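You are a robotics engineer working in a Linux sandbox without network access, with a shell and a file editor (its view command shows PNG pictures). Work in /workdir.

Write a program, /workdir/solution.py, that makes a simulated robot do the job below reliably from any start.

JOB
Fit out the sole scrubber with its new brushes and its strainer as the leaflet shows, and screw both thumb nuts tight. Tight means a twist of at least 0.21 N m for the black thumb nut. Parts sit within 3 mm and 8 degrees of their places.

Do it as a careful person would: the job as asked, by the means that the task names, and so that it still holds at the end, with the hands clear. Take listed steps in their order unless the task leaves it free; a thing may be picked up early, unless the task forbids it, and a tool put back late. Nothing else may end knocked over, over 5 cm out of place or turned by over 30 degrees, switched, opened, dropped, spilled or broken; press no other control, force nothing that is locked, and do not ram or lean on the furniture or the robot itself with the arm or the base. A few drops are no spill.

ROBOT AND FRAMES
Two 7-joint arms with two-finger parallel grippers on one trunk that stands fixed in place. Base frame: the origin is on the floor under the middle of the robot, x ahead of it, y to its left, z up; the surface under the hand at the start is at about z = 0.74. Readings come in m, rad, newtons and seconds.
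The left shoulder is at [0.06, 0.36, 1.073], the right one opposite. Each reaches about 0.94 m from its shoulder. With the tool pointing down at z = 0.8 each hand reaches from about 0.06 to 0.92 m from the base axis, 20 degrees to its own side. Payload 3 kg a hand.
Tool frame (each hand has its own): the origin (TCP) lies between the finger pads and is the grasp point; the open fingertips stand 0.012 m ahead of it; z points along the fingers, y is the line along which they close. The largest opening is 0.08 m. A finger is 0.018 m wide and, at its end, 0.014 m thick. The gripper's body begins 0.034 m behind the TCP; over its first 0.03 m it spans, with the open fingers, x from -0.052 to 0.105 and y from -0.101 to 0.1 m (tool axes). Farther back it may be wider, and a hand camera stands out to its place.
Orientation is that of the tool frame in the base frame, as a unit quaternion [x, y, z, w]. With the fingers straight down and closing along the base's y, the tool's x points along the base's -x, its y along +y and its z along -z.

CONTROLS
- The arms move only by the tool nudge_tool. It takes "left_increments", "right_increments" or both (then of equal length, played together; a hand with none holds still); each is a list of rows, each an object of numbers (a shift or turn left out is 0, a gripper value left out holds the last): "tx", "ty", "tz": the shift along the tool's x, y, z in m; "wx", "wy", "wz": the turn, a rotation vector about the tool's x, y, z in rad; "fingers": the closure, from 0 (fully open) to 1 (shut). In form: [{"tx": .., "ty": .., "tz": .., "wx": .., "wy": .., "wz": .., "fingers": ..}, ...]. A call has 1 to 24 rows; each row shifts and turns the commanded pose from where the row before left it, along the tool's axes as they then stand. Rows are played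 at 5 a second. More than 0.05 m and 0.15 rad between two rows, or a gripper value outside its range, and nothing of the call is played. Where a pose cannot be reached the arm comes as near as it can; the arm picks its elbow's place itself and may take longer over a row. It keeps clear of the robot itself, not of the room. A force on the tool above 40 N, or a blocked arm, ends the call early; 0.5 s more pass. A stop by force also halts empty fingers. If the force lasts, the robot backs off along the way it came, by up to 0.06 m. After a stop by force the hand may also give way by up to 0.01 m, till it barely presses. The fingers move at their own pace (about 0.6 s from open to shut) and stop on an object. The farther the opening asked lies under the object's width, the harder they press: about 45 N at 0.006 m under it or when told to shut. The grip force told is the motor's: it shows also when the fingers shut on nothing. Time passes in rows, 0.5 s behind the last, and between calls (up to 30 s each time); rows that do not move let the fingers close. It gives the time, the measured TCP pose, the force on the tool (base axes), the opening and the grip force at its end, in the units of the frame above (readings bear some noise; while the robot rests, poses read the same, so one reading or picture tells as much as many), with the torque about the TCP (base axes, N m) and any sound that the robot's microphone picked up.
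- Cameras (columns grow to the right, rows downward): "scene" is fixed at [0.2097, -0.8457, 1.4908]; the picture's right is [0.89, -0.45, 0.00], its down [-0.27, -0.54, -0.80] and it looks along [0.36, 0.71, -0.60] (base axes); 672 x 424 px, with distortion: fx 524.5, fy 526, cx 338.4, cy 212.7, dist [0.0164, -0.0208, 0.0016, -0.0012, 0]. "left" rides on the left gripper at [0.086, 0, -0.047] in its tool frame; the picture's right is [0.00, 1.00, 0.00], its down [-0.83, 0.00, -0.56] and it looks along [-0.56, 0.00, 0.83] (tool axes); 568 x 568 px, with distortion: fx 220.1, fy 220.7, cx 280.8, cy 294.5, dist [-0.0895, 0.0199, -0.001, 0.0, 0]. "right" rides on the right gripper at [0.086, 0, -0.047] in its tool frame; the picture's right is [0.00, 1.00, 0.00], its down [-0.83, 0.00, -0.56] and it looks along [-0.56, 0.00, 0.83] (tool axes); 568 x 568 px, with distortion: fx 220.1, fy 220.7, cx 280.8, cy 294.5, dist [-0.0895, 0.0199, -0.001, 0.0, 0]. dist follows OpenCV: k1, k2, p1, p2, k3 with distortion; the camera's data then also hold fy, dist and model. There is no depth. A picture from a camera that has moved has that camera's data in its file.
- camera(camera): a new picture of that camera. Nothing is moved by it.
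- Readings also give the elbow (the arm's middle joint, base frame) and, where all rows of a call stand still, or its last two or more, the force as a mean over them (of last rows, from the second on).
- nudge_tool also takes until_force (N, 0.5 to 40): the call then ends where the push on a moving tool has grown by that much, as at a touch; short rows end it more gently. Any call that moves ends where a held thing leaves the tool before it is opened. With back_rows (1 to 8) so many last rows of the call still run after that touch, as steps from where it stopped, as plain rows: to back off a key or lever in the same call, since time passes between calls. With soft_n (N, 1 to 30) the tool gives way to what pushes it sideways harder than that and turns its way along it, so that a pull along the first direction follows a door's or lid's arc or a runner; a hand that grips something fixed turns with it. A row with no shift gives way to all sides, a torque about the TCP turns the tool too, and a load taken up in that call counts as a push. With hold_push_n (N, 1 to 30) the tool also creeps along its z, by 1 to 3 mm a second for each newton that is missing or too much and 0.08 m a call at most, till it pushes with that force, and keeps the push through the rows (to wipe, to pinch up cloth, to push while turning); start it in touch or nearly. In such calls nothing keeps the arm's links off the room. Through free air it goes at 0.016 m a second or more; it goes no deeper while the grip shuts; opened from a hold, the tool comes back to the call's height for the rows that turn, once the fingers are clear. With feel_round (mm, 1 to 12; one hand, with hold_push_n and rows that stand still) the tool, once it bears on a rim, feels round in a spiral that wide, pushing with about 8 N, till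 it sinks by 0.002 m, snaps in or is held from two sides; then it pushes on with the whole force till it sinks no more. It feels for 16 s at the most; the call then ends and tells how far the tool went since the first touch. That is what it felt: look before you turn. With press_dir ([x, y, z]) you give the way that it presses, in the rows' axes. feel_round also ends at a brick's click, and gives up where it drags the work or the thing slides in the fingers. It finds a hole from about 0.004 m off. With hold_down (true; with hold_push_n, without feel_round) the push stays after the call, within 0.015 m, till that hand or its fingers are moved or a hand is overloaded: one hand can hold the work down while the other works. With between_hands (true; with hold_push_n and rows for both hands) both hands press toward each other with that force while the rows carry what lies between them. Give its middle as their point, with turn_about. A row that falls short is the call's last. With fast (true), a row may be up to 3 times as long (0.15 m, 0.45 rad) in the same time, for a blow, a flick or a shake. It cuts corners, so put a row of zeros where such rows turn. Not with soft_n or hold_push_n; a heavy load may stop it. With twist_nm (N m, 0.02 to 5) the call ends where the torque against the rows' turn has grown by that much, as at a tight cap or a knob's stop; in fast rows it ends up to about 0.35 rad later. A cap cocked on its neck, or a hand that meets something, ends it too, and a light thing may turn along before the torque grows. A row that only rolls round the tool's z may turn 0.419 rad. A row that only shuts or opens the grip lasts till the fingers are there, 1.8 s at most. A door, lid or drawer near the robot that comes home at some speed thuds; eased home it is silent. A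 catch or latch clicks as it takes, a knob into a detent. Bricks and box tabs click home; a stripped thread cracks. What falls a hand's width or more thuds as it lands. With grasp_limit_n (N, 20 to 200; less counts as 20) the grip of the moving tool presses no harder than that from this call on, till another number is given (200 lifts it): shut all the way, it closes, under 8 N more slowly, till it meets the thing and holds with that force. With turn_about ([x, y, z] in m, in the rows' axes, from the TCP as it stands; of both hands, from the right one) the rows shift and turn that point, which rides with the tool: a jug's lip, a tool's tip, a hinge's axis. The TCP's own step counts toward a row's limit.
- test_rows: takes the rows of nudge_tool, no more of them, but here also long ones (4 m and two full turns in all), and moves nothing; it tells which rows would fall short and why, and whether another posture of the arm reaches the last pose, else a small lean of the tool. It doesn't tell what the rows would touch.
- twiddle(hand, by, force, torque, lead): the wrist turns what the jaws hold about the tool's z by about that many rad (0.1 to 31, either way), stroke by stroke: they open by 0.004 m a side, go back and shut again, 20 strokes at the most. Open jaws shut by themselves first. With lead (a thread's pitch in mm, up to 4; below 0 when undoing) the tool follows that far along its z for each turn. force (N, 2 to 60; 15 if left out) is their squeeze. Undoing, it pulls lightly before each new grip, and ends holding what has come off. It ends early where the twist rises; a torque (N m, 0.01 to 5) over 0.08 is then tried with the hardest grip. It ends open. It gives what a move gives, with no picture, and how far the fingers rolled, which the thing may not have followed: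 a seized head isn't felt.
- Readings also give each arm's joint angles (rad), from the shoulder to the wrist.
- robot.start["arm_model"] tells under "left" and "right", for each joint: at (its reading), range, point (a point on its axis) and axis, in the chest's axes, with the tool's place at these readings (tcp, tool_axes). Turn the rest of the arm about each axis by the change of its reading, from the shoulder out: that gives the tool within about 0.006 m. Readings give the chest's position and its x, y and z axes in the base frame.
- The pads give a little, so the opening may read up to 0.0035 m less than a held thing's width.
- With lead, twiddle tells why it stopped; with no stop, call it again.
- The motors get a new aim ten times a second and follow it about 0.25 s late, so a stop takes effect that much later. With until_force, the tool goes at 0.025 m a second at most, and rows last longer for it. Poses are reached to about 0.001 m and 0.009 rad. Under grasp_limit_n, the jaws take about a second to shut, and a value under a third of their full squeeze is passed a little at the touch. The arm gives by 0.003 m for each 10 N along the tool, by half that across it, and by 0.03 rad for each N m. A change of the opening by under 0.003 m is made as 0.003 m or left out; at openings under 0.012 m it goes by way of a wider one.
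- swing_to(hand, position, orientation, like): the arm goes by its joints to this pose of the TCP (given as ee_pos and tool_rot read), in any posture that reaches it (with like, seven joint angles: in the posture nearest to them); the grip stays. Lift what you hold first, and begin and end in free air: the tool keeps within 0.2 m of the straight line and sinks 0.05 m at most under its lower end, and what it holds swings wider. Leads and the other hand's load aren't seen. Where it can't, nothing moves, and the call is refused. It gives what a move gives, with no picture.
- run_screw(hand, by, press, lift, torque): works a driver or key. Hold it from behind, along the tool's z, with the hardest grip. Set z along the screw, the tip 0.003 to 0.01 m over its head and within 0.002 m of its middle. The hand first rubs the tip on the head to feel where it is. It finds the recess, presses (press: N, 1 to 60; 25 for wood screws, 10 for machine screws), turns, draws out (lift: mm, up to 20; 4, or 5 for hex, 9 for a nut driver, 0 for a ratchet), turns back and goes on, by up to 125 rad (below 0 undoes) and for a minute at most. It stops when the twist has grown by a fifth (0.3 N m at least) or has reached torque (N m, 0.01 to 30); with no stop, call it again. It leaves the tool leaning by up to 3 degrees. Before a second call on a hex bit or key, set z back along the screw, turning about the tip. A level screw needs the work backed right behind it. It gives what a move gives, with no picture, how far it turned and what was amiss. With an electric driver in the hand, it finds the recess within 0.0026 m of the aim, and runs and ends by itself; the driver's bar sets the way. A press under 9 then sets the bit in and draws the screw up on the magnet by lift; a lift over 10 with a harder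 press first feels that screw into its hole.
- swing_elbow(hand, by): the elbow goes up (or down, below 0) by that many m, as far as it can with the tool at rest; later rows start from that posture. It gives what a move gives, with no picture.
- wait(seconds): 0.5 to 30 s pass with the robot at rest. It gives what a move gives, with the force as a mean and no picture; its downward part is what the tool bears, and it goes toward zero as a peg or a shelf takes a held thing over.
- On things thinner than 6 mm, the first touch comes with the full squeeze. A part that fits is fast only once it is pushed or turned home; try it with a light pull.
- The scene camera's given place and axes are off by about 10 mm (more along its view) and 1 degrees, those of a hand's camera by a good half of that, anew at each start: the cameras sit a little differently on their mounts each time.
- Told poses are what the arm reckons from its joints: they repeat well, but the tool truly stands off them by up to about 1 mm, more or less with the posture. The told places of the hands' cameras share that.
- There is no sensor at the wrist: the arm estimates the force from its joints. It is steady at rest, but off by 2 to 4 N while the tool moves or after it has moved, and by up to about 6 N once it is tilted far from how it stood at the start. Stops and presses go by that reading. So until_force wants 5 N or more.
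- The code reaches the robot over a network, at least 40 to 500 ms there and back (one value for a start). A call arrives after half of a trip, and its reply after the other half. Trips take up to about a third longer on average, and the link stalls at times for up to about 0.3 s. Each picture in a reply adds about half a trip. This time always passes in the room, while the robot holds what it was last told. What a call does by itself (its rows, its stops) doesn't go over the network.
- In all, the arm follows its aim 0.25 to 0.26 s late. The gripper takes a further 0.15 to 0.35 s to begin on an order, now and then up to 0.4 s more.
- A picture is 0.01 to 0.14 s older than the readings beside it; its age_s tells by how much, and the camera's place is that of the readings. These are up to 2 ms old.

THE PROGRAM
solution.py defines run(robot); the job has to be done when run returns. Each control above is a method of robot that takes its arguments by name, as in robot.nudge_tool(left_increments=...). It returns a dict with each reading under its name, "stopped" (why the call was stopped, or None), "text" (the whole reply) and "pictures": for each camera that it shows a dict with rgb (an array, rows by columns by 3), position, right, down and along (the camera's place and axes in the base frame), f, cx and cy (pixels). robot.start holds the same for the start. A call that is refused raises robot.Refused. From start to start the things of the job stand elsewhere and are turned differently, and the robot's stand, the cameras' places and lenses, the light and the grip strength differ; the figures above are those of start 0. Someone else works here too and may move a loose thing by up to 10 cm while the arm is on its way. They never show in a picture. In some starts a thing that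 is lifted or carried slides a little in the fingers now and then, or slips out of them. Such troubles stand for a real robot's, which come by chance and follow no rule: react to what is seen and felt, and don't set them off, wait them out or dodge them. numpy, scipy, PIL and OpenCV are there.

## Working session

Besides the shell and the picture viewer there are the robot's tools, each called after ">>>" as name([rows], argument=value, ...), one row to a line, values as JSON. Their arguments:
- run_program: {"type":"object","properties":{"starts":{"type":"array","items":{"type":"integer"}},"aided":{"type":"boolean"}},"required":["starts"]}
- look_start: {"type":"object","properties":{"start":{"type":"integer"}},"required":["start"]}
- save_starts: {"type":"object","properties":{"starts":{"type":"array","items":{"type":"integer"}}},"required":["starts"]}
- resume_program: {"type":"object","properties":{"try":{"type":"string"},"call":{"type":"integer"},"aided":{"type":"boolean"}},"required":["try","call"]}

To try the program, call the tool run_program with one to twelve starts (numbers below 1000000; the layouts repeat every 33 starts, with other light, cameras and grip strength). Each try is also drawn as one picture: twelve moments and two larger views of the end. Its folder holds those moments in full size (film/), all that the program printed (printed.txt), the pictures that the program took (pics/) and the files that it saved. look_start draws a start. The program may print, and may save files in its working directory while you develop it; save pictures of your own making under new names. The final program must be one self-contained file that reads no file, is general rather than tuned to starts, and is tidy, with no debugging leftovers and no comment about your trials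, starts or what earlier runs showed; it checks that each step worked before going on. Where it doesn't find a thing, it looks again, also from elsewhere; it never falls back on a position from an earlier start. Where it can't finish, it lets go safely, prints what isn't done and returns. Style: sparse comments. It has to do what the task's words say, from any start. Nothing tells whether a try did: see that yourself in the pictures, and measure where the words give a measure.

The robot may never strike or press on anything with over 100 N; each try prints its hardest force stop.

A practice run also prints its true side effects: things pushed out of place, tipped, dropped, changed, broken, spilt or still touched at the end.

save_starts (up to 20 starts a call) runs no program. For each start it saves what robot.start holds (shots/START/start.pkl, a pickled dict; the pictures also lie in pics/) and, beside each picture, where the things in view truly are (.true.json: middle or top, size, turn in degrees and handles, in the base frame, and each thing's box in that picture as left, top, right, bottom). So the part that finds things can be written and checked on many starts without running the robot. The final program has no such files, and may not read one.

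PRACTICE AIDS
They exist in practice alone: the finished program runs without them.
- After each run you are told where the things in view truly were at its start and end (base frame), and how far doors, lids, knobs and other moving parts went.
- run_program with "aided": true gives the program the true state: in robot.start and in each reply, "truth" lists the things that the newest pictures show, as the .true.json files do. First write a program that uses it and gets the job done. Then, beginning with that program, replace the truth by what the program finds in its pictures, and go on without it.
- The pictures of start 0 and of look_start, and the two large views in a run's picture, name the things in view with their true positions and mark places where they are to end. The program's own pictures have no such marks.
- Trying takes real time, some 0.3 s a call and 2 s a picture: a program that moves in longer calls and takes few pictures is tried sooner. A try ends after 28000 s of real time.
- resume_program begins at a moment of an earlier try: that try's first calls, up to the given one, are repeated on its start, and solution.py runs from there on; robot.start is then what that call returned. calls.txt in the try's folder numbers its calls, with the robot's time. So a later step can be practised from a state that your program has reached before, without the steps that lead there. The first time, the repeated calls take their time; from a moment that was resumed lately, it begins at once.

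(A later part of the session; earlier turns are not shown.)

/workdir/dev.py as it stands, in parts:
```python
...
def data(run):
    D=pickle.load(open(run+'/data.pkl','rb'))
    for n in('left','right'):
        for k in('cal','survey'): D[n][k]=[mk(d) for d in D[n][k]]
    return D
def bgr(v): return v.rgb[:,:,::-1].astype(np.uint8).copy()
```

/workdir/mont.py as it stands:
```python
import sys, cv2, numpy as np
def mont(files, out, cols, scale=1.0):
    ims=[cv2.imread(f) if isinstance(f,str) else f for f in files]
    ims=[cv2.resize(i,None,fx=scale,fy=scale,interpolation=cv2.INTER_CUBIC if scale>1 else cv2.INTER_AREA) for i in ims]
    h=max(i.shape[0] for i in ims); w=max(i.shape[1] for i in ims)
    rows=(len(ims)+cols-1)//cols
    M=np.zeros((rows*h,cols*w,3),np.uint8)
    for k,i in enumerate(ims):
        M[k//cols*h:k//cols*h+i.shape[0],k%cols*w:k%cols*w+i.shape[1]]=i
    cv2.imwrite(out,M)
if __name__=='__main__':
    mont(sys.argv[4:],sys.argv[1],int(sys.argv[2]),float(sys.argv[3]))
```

View /workdir/v/a.png

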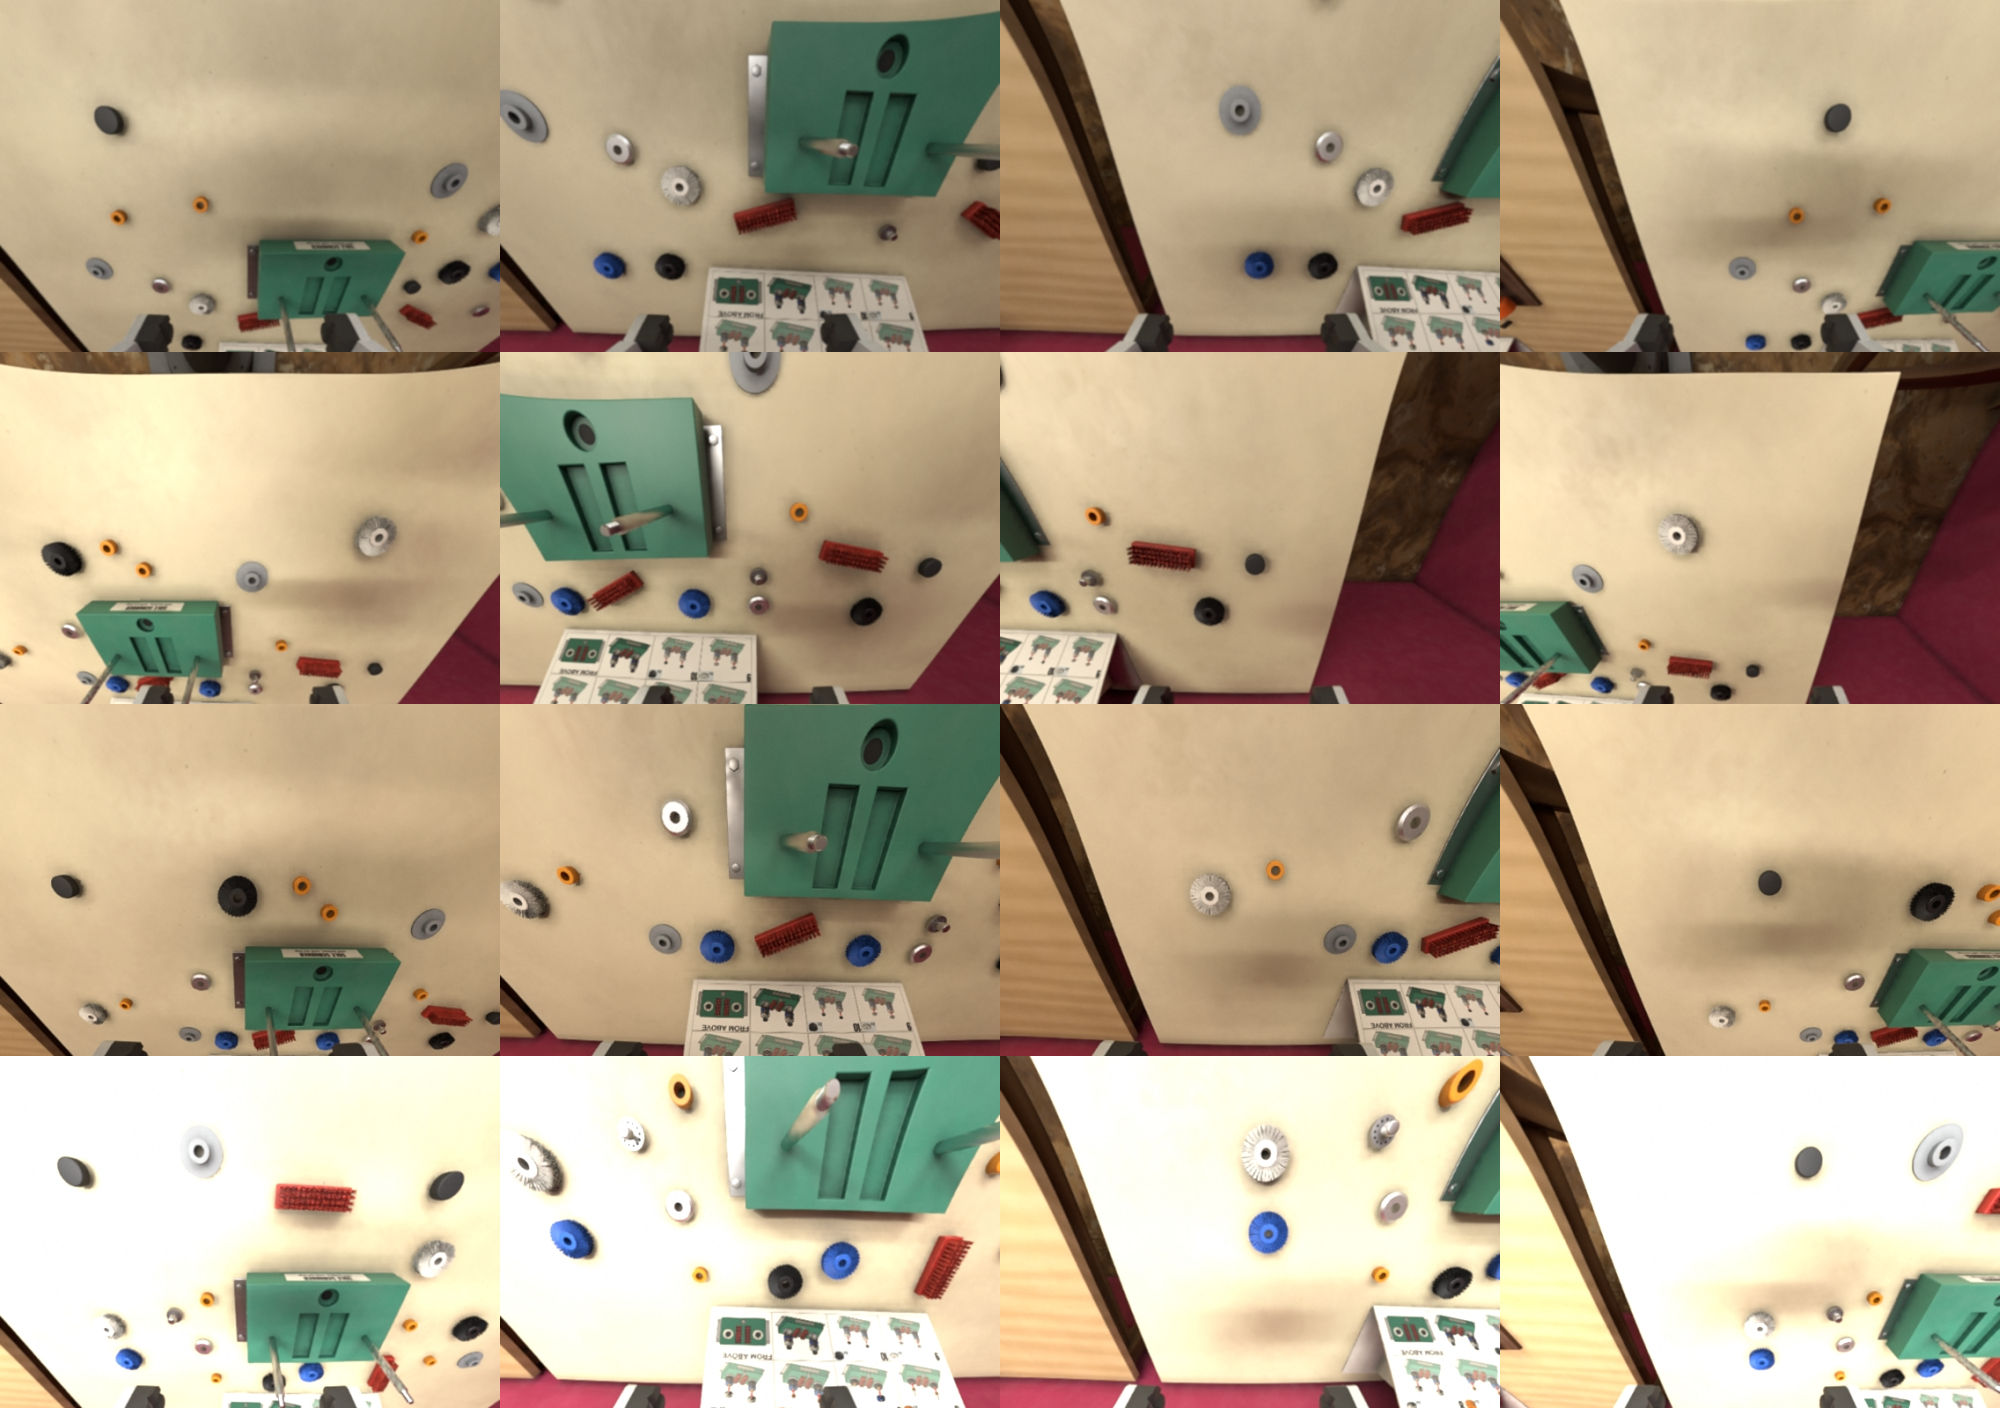

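View /workdir/v/b.png

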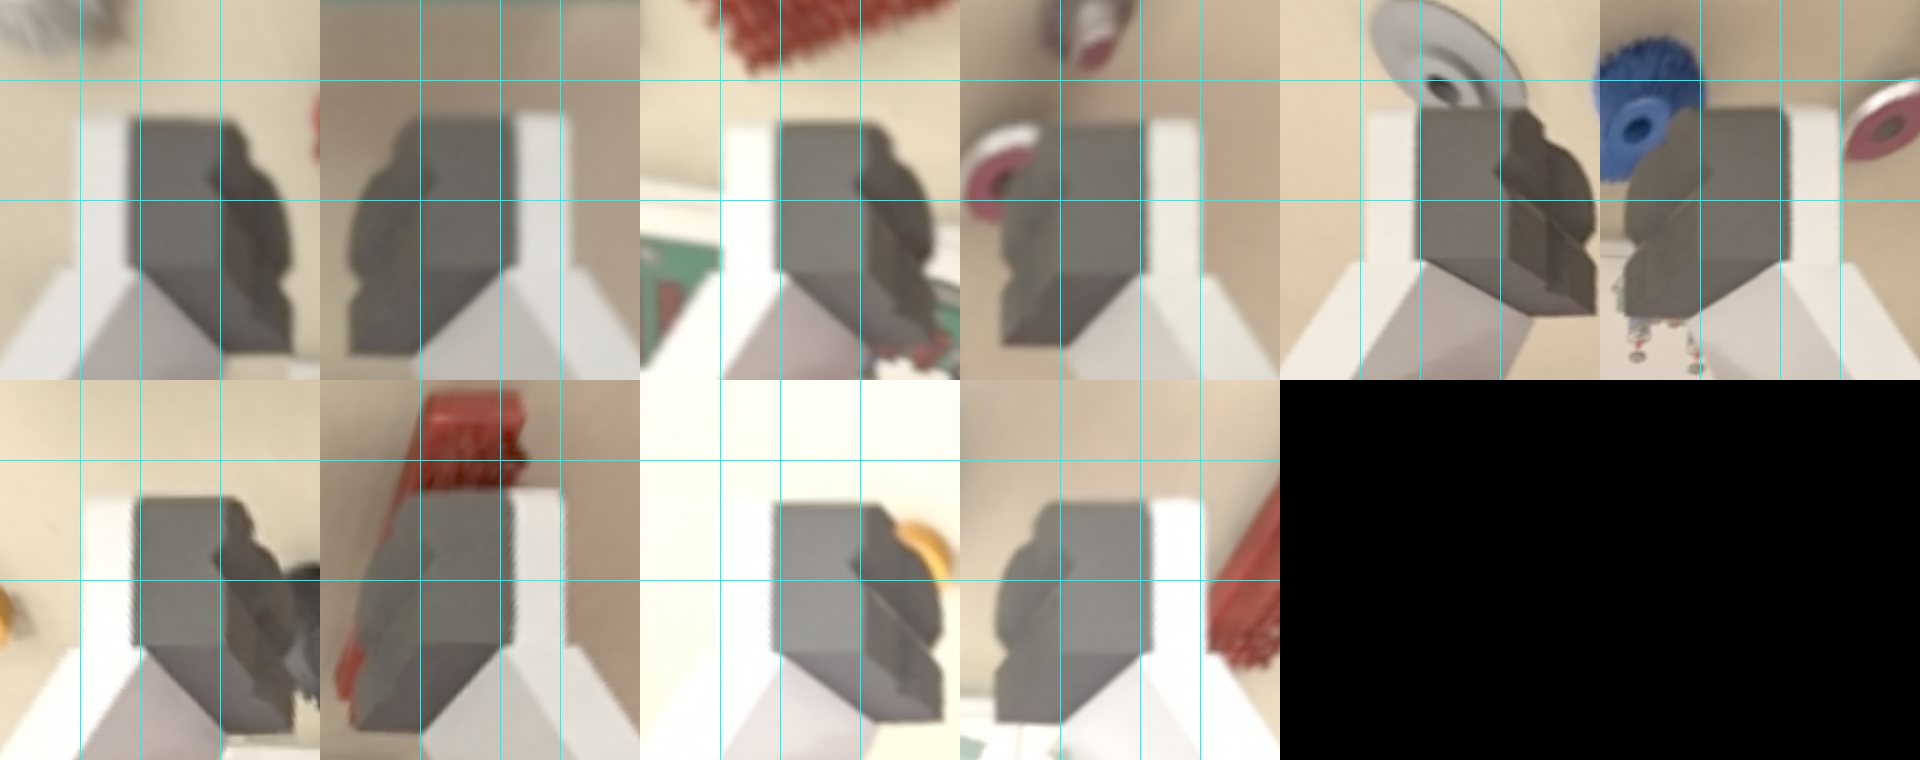

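```bash
cd /workdir && ls && cat src/a_base.py && cat src/collect.py && cat dev.py
```

```text
cal0.py
cal1.npy
dev.py
geo.py
leaf.py
lib0.py
m2.py
mont.py
pics
q.py
rect.py
runs
shots
solution.py
src
start0
v
"""Fit out the sole scrubber as its leaflet shows and screw both thumb nuts tight.

Both hand cameras are first calibrated on the scrubber's body. Each part is then found, taken,
looked at in the fingers, put in its place and checked there before the next one is begun.
"""
import cv2
import numpy as np
from scipy.ndimage import gaussian_filter1d, map_coordinates
from scipy.optimize import least_squares
from scipy.spatial.transform import Rotation

MM = 0.001
UP = np.array([0.0, 0.0, 1.0])
DOWN = np.diag([-1.0, 1.0, -1.0])
CAMERA_AT = np.array([0.0855, 0.0, -0.0475])
CAMERA_AXES = np.array([[0.0, -0.8269, -0.5624], [1.0, 0.0, 0.0], [0.0, -0.5624, 0.8269]])
TABLE_Z = 0.74

# The scrubber, from the middle of its deck; x points from the drain to the back.
BODY_HALF = np.array([0.0817, 0.1243])
BODY_HEIGHT = 0.05
DRAIN = (-0.058, 0.0)
SLOTS = ((0.02, 0.025), (0.02, -0.025))
SPINDLES = ((0.02, 0.082), (0.02, -0.082))
SPINDLE_HEIGHT = 0.128
POCKET_DEPTH = 0.010
TRAVEL_HEIGHT = 0.235


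class Trouble(Exception):
    """A step that cannot be finished."""


def turn(axis, angle):
    return Rotation.from_rotvec(np.multiply.outer(angle, np.eye(3)[axis])).as_matrix()


def tool_axes(pose):
    """A pose is (x, y, z, yaw, tilt, roll); a positive tilt raises the camera's side."""
    pose = np.asarray(pose, float)
    return turn(2, pose[..., 3]) @ turn(1, pose[..., 4]) @ turn(0, pose[..., 5]) @ DOWN


def unit(v):
    return v / np.maximum(np.linalg.norm(v, axis=-1, keepdims=True), 1e-12)


def wrap(angle, period=2 * np.pi):
    return (angle + period / 2) % period - period / 2


def at_height(pose, z):
    return np.r_[pose[:2], z, pose[3:]]


class Frame:
    """A level frame: an origin and a turn about the vertical."""

    def __init__(self, x, y, z, yaw):
        self.origin, self.yaw, self.axes = np.array([x, y, z], float), yaw, turn(2, yaw)

    def to_world(self, points):
        return np.asarray(points, float) @ self.axes.T + self.origin

    def to_local(self, points):
        return (np.asarray(points, float) - self.origin) @ self.axes


class View:
    """A hand camera's picture with its pose, corrected by the mount's calibration."""

    def __init__(self, picture, mount):
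        self.rgb = picture["rgb"].astype(np.float32)
        self.focal = np.array([picture["f"], picture.get("fy", picture["f"])])
        self.centre = np.array([picture["cx"], picture["cy"]])
        self.dist = np.array(picture.get("dist", np.zeros(5)), float)
        u, _, vt = np.linalg.svd(np.array([picture[k] for k in ("right", "down", "along")]).T)
        self.told_axes, self.told_at = u @ vt, np.array(picture["position"], float)
        self.tool = self.told_axes @ CAMERA_AXES.T
        self.tcp = self.told_at - self.tool @ CAMERA_AT
        self.set_mount(mount)

    def set_mount(self, mount):
        self.at = self.told_at + self.told_axes @ mount[:3]
        self.axes = self.told_axes @ Rotation.from_rotvec(mount[3:6]).as_matrix()

    def project(self, points):
        c = (np.asarray(points, float) - self.at) @ self.axes
        depth = np.maximum(c[..., 2], 1e-4)
        x, y = np.clip(c[..., 0] / depth, -3, 3), np.clip(c[..., 1] / depth, -3, 3)
        k1, k2, p1, p2, k3 = self.dist
        r = x * x + y * y
        gain = 1 + r * (k1 + r * (k2 + r * k3))
        return np.stack([x * gain + 2 * p1 * x * y + p2 * (r + 2 * x * x),
                         y * gain + 2 * p2 * x * y + p1 * (r + 2 * y * y)], -1) * self.focal + self.centre

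    def on_plane(self, pixels, z):
        flat = ((np.asarray(pixels, float) - self.centre) / self.focal).reshape(-1, 1, 2)
        flat = cv2.undistortPointsIter(flat, np.eye(3), self.dist, None, None, (3, 30, 1e-8))[:, 0]
        rays = np.c_[flat, np.ones(len(flat))] @ self.axes.T
        return self.at + rays * ((z - self.at[2]) / np.minimum(rays[:, 2], -1e-3))[:, None]

    def inside(self, pixels, border=3):
        size = np.array(self.rgb.shape[1::-1])
        return ((pixels > border) & (pixels < size - 1 - border)).all(-1)

    def clear_of_hand(self, points):
        """Whether the line of sight to the points passes in front of the fingers."""
        rays = (np.asarray(points, float) - self.at) @ self.tool
        eye = (self.at - self.tcp) @ self.tool
        return rays[..., 0] * (0.015 - eye[2]) > rays[..., 2] * (0.012 - eye[0])

    def sees(self, points):
        return self.inside(self.project(points)) & self.clear_of_hand(points)


def sample(image, pixels):
    flat = np.asarray(pixels, np.float32).reshape(-1, 2)
    rows = -(-len(flat) // 1024)
    grid = np.zeros((rows * 1024, 2), np.float32)
    grid[:len(flat)] = flat
    values = cv2.remap(image, grid.reshape(rows, 1024, 2), None, cv2.INTER_LINEAR,
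                       borderMode=cv2.BORDER_REPLICATE)
    return values.reshape(rows * 1024, -1)[:len(flat)].reshape(np.shape(pixels)[:-1] + image.shape[2:])


class Arm:
    """One arm with its camera; keeps track of the commanded pose."""

    def __init__(self, robot, name):
        self.robot, self.name = robot, name
        self.side = 1 if name == "left" else -1
        self.reply = robot.start
        self.mount = np.zeros(6)
        self.shoulder = np.array(robot.start["chest position"]) + robot.start["arm_model"][name]["point"][0]
        self.pose = np.zeros(6)
        self.pose = self.measured()
        self.body = None

    def read(self, what):
        return np.array(self.reply[f"{self.name}_{what}"], float)

    @property
    def gap(self):
        return float(self.read("finger_gap"))

    def measured(self):
        axes = Rotation.from_quat(self.read("tool_rot")).as_matrix() @ DOWN
        yaw, tilt, roll = Rotation.from_matrix(axes).as_euler("ZYX")
        position = self.read("ee_pos")
        expected = self.bearing(position) + self.side * self.read("joint angles")[6]
        return np.r_[position, expected + wrap(yaw - expected), tilt, roll]

    def bearing(self, position):
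        offset = np.asarray(position)[..., :2] - self.shoulder[:2]
        return np.arctan2(offset[..., 1], offset[..., 0])

    @staticmethod
    def rows(poses):
        axes = tool_axes(poses)
        shifts = np.einsum("nij,ni->nj", axes[:-1], np.diff(poses[:, :3], axis=0))
        turns = Rotation.from_matrix(axes[:-1].transpose(0, 2, 1) @ axes[1:]).as_rotvec()
        return [dict(zip(("tx", "ty", "tz", "wx", "wy", "wz"), map(float, row))) for row in np.c_[shifts, turns]]

    def move(self, *waypoints, step=0.04, opening=None, **options):
        """Go through the waypoints; returns why the arm stopped early, or None."""
        poses = [self.pose]
        for goal in map(np.asarray, waypoints):
            way = goal - poses[-1]
            span = max(np.linalg.norm(way[:3]) / step, np.linalg.norm(way[3:]) / 0.125)
            if span < 1e-3 and len(poses) > 1:
                continue
            shares = np.ones(max(1, int(np.ceil(span))))
            if span > 1 and step > 0.015:
                shares = np.r_[0.4, shares, 0.4]
            poses += list(poses[-1] + np.cumsum(shares / shares.sum())[:, None] * way)
        poses = np.array(poses)
        rows = self.rows(poses)
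        if opening is not None:
            rows[0]["fingers"] = float(np.clip(1 - opening / 0.08, 0, 1))
        for first in range(0, len(rows), 24):
            self.reply = self.robot.nudge_tool(**{f"{self.name}_increments": rows[first:first + 24]}, **options)
            self.pose = poses[min(first + 24, len(rows))]
            error = self.measured() - self.pose
            if self.reply["stopped"] or np.linalg.norm(error[:3]) > 0.004 or np.linalg.norm(error[3:]) > 0.03:
                self.pose = self.measured()
                return self.reply["stopped"] or "the arm fell short"
            if "until_force" not in options:
                self.pose = self.pose + 0.25 * error
        return None

    def fingers(self, opening):
        row = {"fingers": float(np.clip(1 - opening / 0.08, 0, 1))}
        self.reply = self.robot.nudge_tool(**{f"{self.name}_increments": [row]})

    def look(self):
        self.reply = self.robot.wait(seconds=0.5)
        return View(self.robot.camera(camera=self.name)["pictures"][self.name], self.mount)


# ---------------------------------------------------------------- the scrubber's body

def green_mask(view):
    r, g, b = np.moveaxis(cv2.GaussianBlur(view.rgb, (0, 0), 1.0), -1, 0)
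    return (g > 1.2 * r + 4) & (g > 0.95 * b)


def rough_body(views):
    """The middle of the largest green patch that has the deck's size, or None."""
    found = []
    for view in views:
        count, labels, stats, _ = cv2.connectedComponentsWithStats(green_mask(view).astype(np.uint8))
        for label in 1 + np.argsort(-stats[1:, 4])[:3]:
            pixels = np.argwhere(labels == label)[::3, ::-1]
            points = view.on_plane(pixels, TABLE_Z + 0.8 * BODY_HEIGHT)[:, :2]
            middle, size, _ = cv2.minAreaRect(points.astype(np.float32))
            misfit = np.abs(np.sort(size) - 2 * BODY_HALF - 0.015).sum()
            if misfit < 0.09:
                long_side = np.linalg.eigh(np.cov(cv2.boxPoints(cv2.minAreaRect(points.astype(np.float32))).T))[1][:, 1]
                found.append((misfit, *middle, wrap(np.arctan2(long_side[1], long_side[0]) - np.pi / 2, np.pi)))
    if not found:
        return None
    _, x, y, yaw = min(found)
    return Frame(x, y, TABLE_Z + BODY_HEIGHT, yaw)


def deck_outline(view, body):
    """Points on those edges of the deck that stand against the table, with their outward normals."""
    eye = body.to_local(view.at)
    points, normals = [], []
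    for axis in (0, 1):
        for sign in (-1, 1):
            if sign * eye[axis] < BODY_HALF[axis] - 0.008:
                edge = np.zeros((32, 3))
                edge[:, axis] = sign * BODY_HALF[axis]
                edge[:, 1 - axis] = np.linspace(-0.9, 0.9, 32) * BODY_HALF[1 - axis]
                points.append(edge)
                normals.append(np.tile(sign * np.eye(3)[axis], (32, 1)))
    return np.concatenate(points), np.concatenate(normals)


def find_edges(view, channel, points, normals, reach, least):
    """Where the channel falls most steeply along each level normal: (found, pixels, image normals)."""
    pixels = view.project(points)
    along = unit(view.project(points + MM * np.cross(UP, normals)) - pixels)
    across = along[:, ::-1] * [1, -1]
    across *= np.sign(((view.project(points + MM * normals) - pixels) * across).sum(1))[:, None]
    steps = np.arange(-reach, reach + 0.01, 0.25)
    line = pixels[:, None] + across[:, None] * steps[:, None]
    profile = np.mean([map_coordinates(channel, (line + k * along[:, None]).T[::-1], order=1, mode="nearest").T
                       for k in (-1.5, -0.5, 0.5, 1.5)], 0)
    fall = -4 * gaussian_filter1d(profile, 4, axis=1, order=1, mode="nearest")
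    k, n = fall[:, 1:-1].argmax(1) + 1, np.arange(len(points))
    before, peak, after = fall[n, k - 1], fall[n, k], fall[n, k + 1]
    offset = steps[k] + 0.125 * np.clip((before - after) / np.minimum(before - 2 * peak + after, -1e-9), -1, 1)
    found = (peak > least) & (np.abs(steps[k]) < reach - 0.5) & view.sees(points)
    return found, pixels + across * offset[:, None], across


def deck_edges(view, body, reach):
    points, normals = deck_outline(view, body)
    r, g, b = np.moveaxis(view.rgb, -1, 0)
    green = g - r - np.maximum(b - g, 0)
    found, pixels, across = find_edges(view, green, body.to_world(points), normals @ body.axes.T, reach, 4.0)
    return points[found], pixels[found], across[found]


def calibrate(views, body, deck_z=None):
    """Fit the camera's mount and the body's place to the deck's outline in all views."""
    x = np.r_[np.zeros(6), body.origin, body.yaw, 0.0]
    height, leeway = (body.origin[2], 0.01) if deck_z is None else (deck_z, 0.0001)

    def residuals(x, edges):
        frame, out = Frame(*x[6:10]), []
        for view, (points, pixels, across) in zip(views, edges):
            view.set_mount(x[:6])
            out.append(((view.project(frame.to_world(points)) - pixels) * across).sum(1) + x[10])
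        return np.concatenate(out)

    def priors(x):
        return np.r_[x[:3] / 0.05, x[3:6] / 0.1, np.full(9, (x[8] - height) / leeway / 10), x[10]]

    for reach in (32, 20, 10, 5, 4):
        for view in views:
            view.set_mount(x[:6])
        edges = [deck_edges(view, Frame(*x[6:10]), reach) for view in views]
        x = least_squares(lambda x: np.r_[residuals(x, edges), priors(x)], x, loss="soft_l1", f_scale=0.3,
                          x_scale="jac", max_nfev=40).x
    misses = np.abs(residuals(x, edges))
    good = (misses < 0.8).sum() > 50 * len(views) and np.median(misses) < 0.4
    return x[:6], Frame(*x[6:10]), good

import pickle
def run(robot):
    arms=[Arm(robot,n) for n in ('left','right')]
    body=rough_body([View(robot.start['pictures'][a.name],a.mount) for a in arms])
    print('rough',body.origin,body.yaw)
    truth=robot.start.get('truth')
    D={'truth':truth}
    def park(a): print('park',a.move([0.36,a.side*0.56,1.04,0,0,0]))
    for a in arms: a.move(at_height(a.pose,1.04)); park(a)
    for a in arms:
        s=a.side; V=[]
        for dx,dy,z,yaw,tilt in [(-0.04,0.05,0.19,0,-0.3),(0.03,0.07,0.2,0.9,0.15),(0.03,0.05,0.19,0,0.4),(0,0.02,0.2,-1.3,0.1),(-0.03,0.03,0.2,-2.6,0.0)]:
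            r=a.move(np.r_[body.to_world([dx,s*dy,z]),s*yaw,tilt,0]); V.append(a.look())
            if r: print(r)
        m,b,good=calibrate(V,body)
        print(a.name,np.round(m*1000,1),np.round(b.origin,4),round(b.yaw,4),good)
        p=np.r_[b.to_world([-0.045,s*0.07,0.19]),0,0,0]
        a.move(p,opening=0.02); a.move(at_height(p,b.origin[2]+0.02)); a.move(at_height(p,b.origin[2]),step=0.002,until_force=5)
        a.reply=robot.wait(seconds=0.5)
        z=a.measured()[2]-0.012; print('touch',z,a.read('contact_force'))
        a.move(at_height(p,1.0),opening=0.08)
        m,b,good=calibrate(V,body,z)
        print(a.name,np.round(m*1000,1),np.round(b.origin,4),round(b.yaw,4),good)
        a.mount=m; a.body=b
        S=[]
        for x,y in [(0.5,0.12),(0.76,0.12),(0.76,0.42),(0.5,0.42)]:
            r=a.move([x,b.origin[1]*0.5+s*(y+0.03),1.0,0,0,0]); S.append(a.look())
            if r: print(r)
        D[a.name]=dict(cal=V,survey=S,mount=m,body=(*b.origin,b.yaw),z=z)
        park(a)
    for n in ('left','right'):
        for k in('cal','survey'):
            D[n][k]=[dict(v.__dict__,rgb=v.rgb.astype(np.uint8)) for v in D[n][k]]
    pickle.dump(D,open('data.pkl','wb'))
import sys,pickle,glob,json,importlib.util,numpy as np,cv2
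from mont import mont
def lib(*names):
    src=''.join(open(f'/workdir/src/{n}').read() for n in sorted(x.split('/')[-1] for x in glob.glob('/workdir/src/[a-z]_*.py')))
    open('/tmp/sol.py','w').write(src)
    spec=importlib.util.spec_from_file_location('sol','/tmp/sol.py'); m=importlib.util.module_from_spec(spec); spec.loader.exec_module(m); return m
S=lib()
def mk(d):
    v=S.View.__new__(S.View); v.__dict__.update(d); v.rgb=v.rgb.astype(np.float32); return v
def data(run):
    D=pickle.load(open(run+'/data.pkl','rb'))
    for n in('left','right'):
        for k in('cal','survey'): D[n][k]=[mk(d) for d in D[n][k]]
    return D
def bgr(v): return v.rgb[:,:,::-1].astype(np.uint8).copy()
```

```bash
cd /workdir && cat mont.py geo.py; ls runs runs/007_start0 runs/007_start0/pics; ls shots/0 shots/0/pics; cat shots/0/pics/*scene*.true.json | head -60
```

```text
import sys, cv2, numpy as np
def mont(files, out, cols, scale=1.0):
    ims=[cv2.imread(f) if isinstance(f,str) else f for f in files]
    ims=[cv2.resize(i,None,fx=scale,fy=scale,interpolation=cv2.INTER_CUBIC if scale>1 else cv2.INTER_AREA) for i in ims]
    h=max(i.shape[0] for i in ims); w=max(i.shape[1] for i in ims)
    rows=(len(ims)+cols-1)//cols
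    M=np.zeros((rows*h,cols*w,3),np.uint8)
    for k,i in enumerate(ims):
        M[k//cols*h:k//cols*h+i.shape[0],k%cols*w:k%cols*w+i.shape[1]]=i
    cv2.imwrite(out,M)
if __name__=='__main__':
    mont(sys.argv[4:],sys.argv[1],int(sys.argv[2]),float(sys.argv[3]))
import numpy as np, cv2, pickle, json
def K(p): return np.array([[p['f'],0,p['cx']],[0,p.get('fy',p['f']),p['cy']],[0,0,1.]])
def Rm(p): return np.array([p['right'],p['down'],p['along']],float).T
def rays(p,uv):
    uv=np.asarray(uv,float).reshape(-1,1,2)
    n=cv2.undistortPointsIter(uv,K(p),np.array(p['dist'],float),None,None,(3,50,1e-9)).reshape(-1,2)
    return np.c_[n,np.ones(len(n))]@Rm(p).T
def onz(p,uv,z):
    d=rays(p,uv); o=np.array(p['position'])
    return o+d*((z-o[2])/d[:,2])[:,None]
def proj(p,X):
    X=np.asarray(X,float).reshape(-1,3)
    c=(X-np.array(p['position']))@Rm(p)
    x,y=c[:,0]/c[:,2],c[:,1]/c[:,2]
    k1,k2,p1,p2,k3=p['dist']; r=x*x+y*y; g=1+r*(k1+r*(k2+r*k3))
    return np.c_[p['f']*(x*g+2*p1*x*y+p2*(r+2*x*x))+p['cx'],p['fy']*(y*g+p1*(r+2*y*y)+2*p2*x*y)+p['cy']]
def tri(obs):
    A=np.zeros((3,3));b=np.zeros(3)
    for p,uv in obs:
        d=rays(p,[uv])[0];d/=np.linalg.norm(d);M=np.eye(3)-np.outer(d,d);A+=M;b+=M@np.array(p['position'])
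    return np.linalg.solve(A,b)
def load(s): return pickle.load(open(f'/workdir/shots/{s}/start.pkl','rb'))
def pic(path):
    p=json.load(open(path.replace('.png','.json'))); p['rgb']=cv2.imread(path)[:,:,::-1].copy(); return p
runs:
003_start0
004_start1
005_start1
006_start1
007_start0
007_start20
007_start26
007_start9

runs/007_start0:
calls.txt
data.pkl
film
film.png
pics
printed.txt
solution.py

runs/007_start0/pics:
000_left.json
000_left.png
000_right.json
000_right.png
000_scene.json
000_scene.png
009_left.json
009_left.png
013_left.json
013_left.png
016_left.json
016_left.png
020_left.json
020_left.png
024_left.json
024_left.png
034_left.json
034_left.png
038_left.json
038_left.png
042_left.json
042_left.png
045_left.json
045_left.png
051_right.json
051_right.png
054_right.json
054_right.png
058_right.json
058_right.png
062_right.json
062_right.png
065_right.json
065_right.png
075_right.json
075_right.png
079_right.json
079_right.png
082_right.json
082_right.png
086_right.json
086_right.png
shots/0:
pics
start.pkl

shots/0/pics:
000_left.json
000_left.png
000_left.true.json
000_right.json
000_right.png
000_right.true.json
000_scene.json
000_scene.png
000_scene.true.json
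{"time_s": 0.0, "things": [{"name": "splash disc", "centre": [0.475, 0.186, 0.747], "size": [0.056, 0.053, 0.014], "yaw": -166.0, "tilt": 0, "foot_top_z": [0.74, 0.754], "box": [238, 193, 261, 208]}, {"name": "black brush ring", "centre": [0.66, 0.307, 0.75], "size": [0.057, 0.057, 0.02], "yaw": 39.0, "tilt": 0, "foot_top_z": [0.74, 0.76], "box": [287, 148, 308, 164]}, {"name": "orange spacer", "centre": [0.575, 0.18, 0.747], "size": [0.024, 0.023, 0.014], "yaw": 178.0, "tilt": 0, "foot_top_z": [0.74, 0.754], "box": [283, 183, 292, 193]}, {"name": "blue brush ring", "centre": [0.654, 0.431, 0.75], "size": [0.057, 0.057, 0.02], "yaw": -60.0, "tilt": 0, "foot_top_z": [0.74, 0.76], "box": [270, 130, 289, 145]}, {"name": "orange spacer", "centre": [0.448, 0.437, 0.747], "size": [0.024, 0.023, 0.014], "yaw": -149.0, "tilt": 0, "foot_top_z": [0.74, 0.754], "box": [205, 150, 214, 159]}, {"name": "white brush ring", "centre": [0.536, 0.319, 0.75], "size": [0.057, 0.057, 0.02], "yaw": -45.0, "tilt": 0, "foot_top_z": [0.74, 0.76], "box": [243, 158, 265, 174]}, {"name": "clamp flange", "centre": [0.798, 0.481, 0.746], "size": [0.04, 0.038, 0.012], "yaw": -14.0, "tilt": 0, "foot_top_z": [0.74, 0.752], "box": [310, 116, 322, 124]}, {"name": "red strip brush", "centre": [0.8, 0.293, 0.757], "size": [0.03, 0.1, 0.034], "yaw": 153.0, "tilt": 0, "foot_top_z": [0.74, 0.774], "box": [340, 130, 351, 158]}, {"name": "splash disc", "centre": [0.652, -0.458, 0.747], "size": [0.056, 0.053, 0.014], "yaw": 175.0, "tilt": 0, "foot_top_z": [0.74, 0.754], "box": [455, 351, 489, 380]}, {"name": "black brush ring", "centre": [0.899, -0.299, 0.75], "size": [0.057, 0.057, 0.02], "yaw": -53.0, "tilt": 0, "foot_top_z": [0.74, 0.76], "box": [504, 248, 534, 272]}, {"name": "orange spacer", "centre": [0.517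, -0.221, 0.747], "size": [0.024, 0.023, 0.014], "yaw": -8.0, "tilt": 0, "foot_top_z": [0.74, 0.754], "box": [334, 294, 346, 307]}, {"name": "blue brush ring", "centre": [0.897, -0.425, 0.75], "size": [0.057, 0.057, 0.02], "yaw": 59.0, "tilt": 0, "foot_top_z": [0.74, 0.76], "box": [547, 285, 581, 314]}, {"name": "orange spacer", "centre": [0.536, -0.366, 0.747], "size": [0.024, 0.023, 0.014], "yaw": -37.0, "tilt": 0, "foot_top_z": [0.74, 0.754], "box": [380, 343, 393, 358]}, {"name": "white brush ring", "centre": [0.746, -0.249, 0.75], "size": [0.057, 0.057, 0.02], "yaw": 27.0, "tilt": 0, "foot_top_z": [0.74, 0.76], "box": [431, 257, 459, 282]}, {"name": "clamp flange", "centre": [0.693, -0.332, 0.746], "size": [0.04, 0.038, 0.012], "yaw": -138.0, "tilt": 0, "foot_top_z": [0.74, 0.752], "box": [437, 297, 458, 316]}, {"name": "red strip brush", "centre": [0.794, -0.119, 0.757], "size": [0.03, 0.1, 0.034], "yaw": 16.0, "tilt": 0, "foot_top_z": [0.74, 0.774], "box": [409, 207, 449, 243]}]}
```

```bash
cd /workdir && python -c "
from dev import *
D=data('runs/007_start26')
ims=[bgr(v) for n in ('left','right') for v in D[n]['survey']]
mont(ims,'v/a.png',4,0.85)
"
```

```text
(no output)
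```

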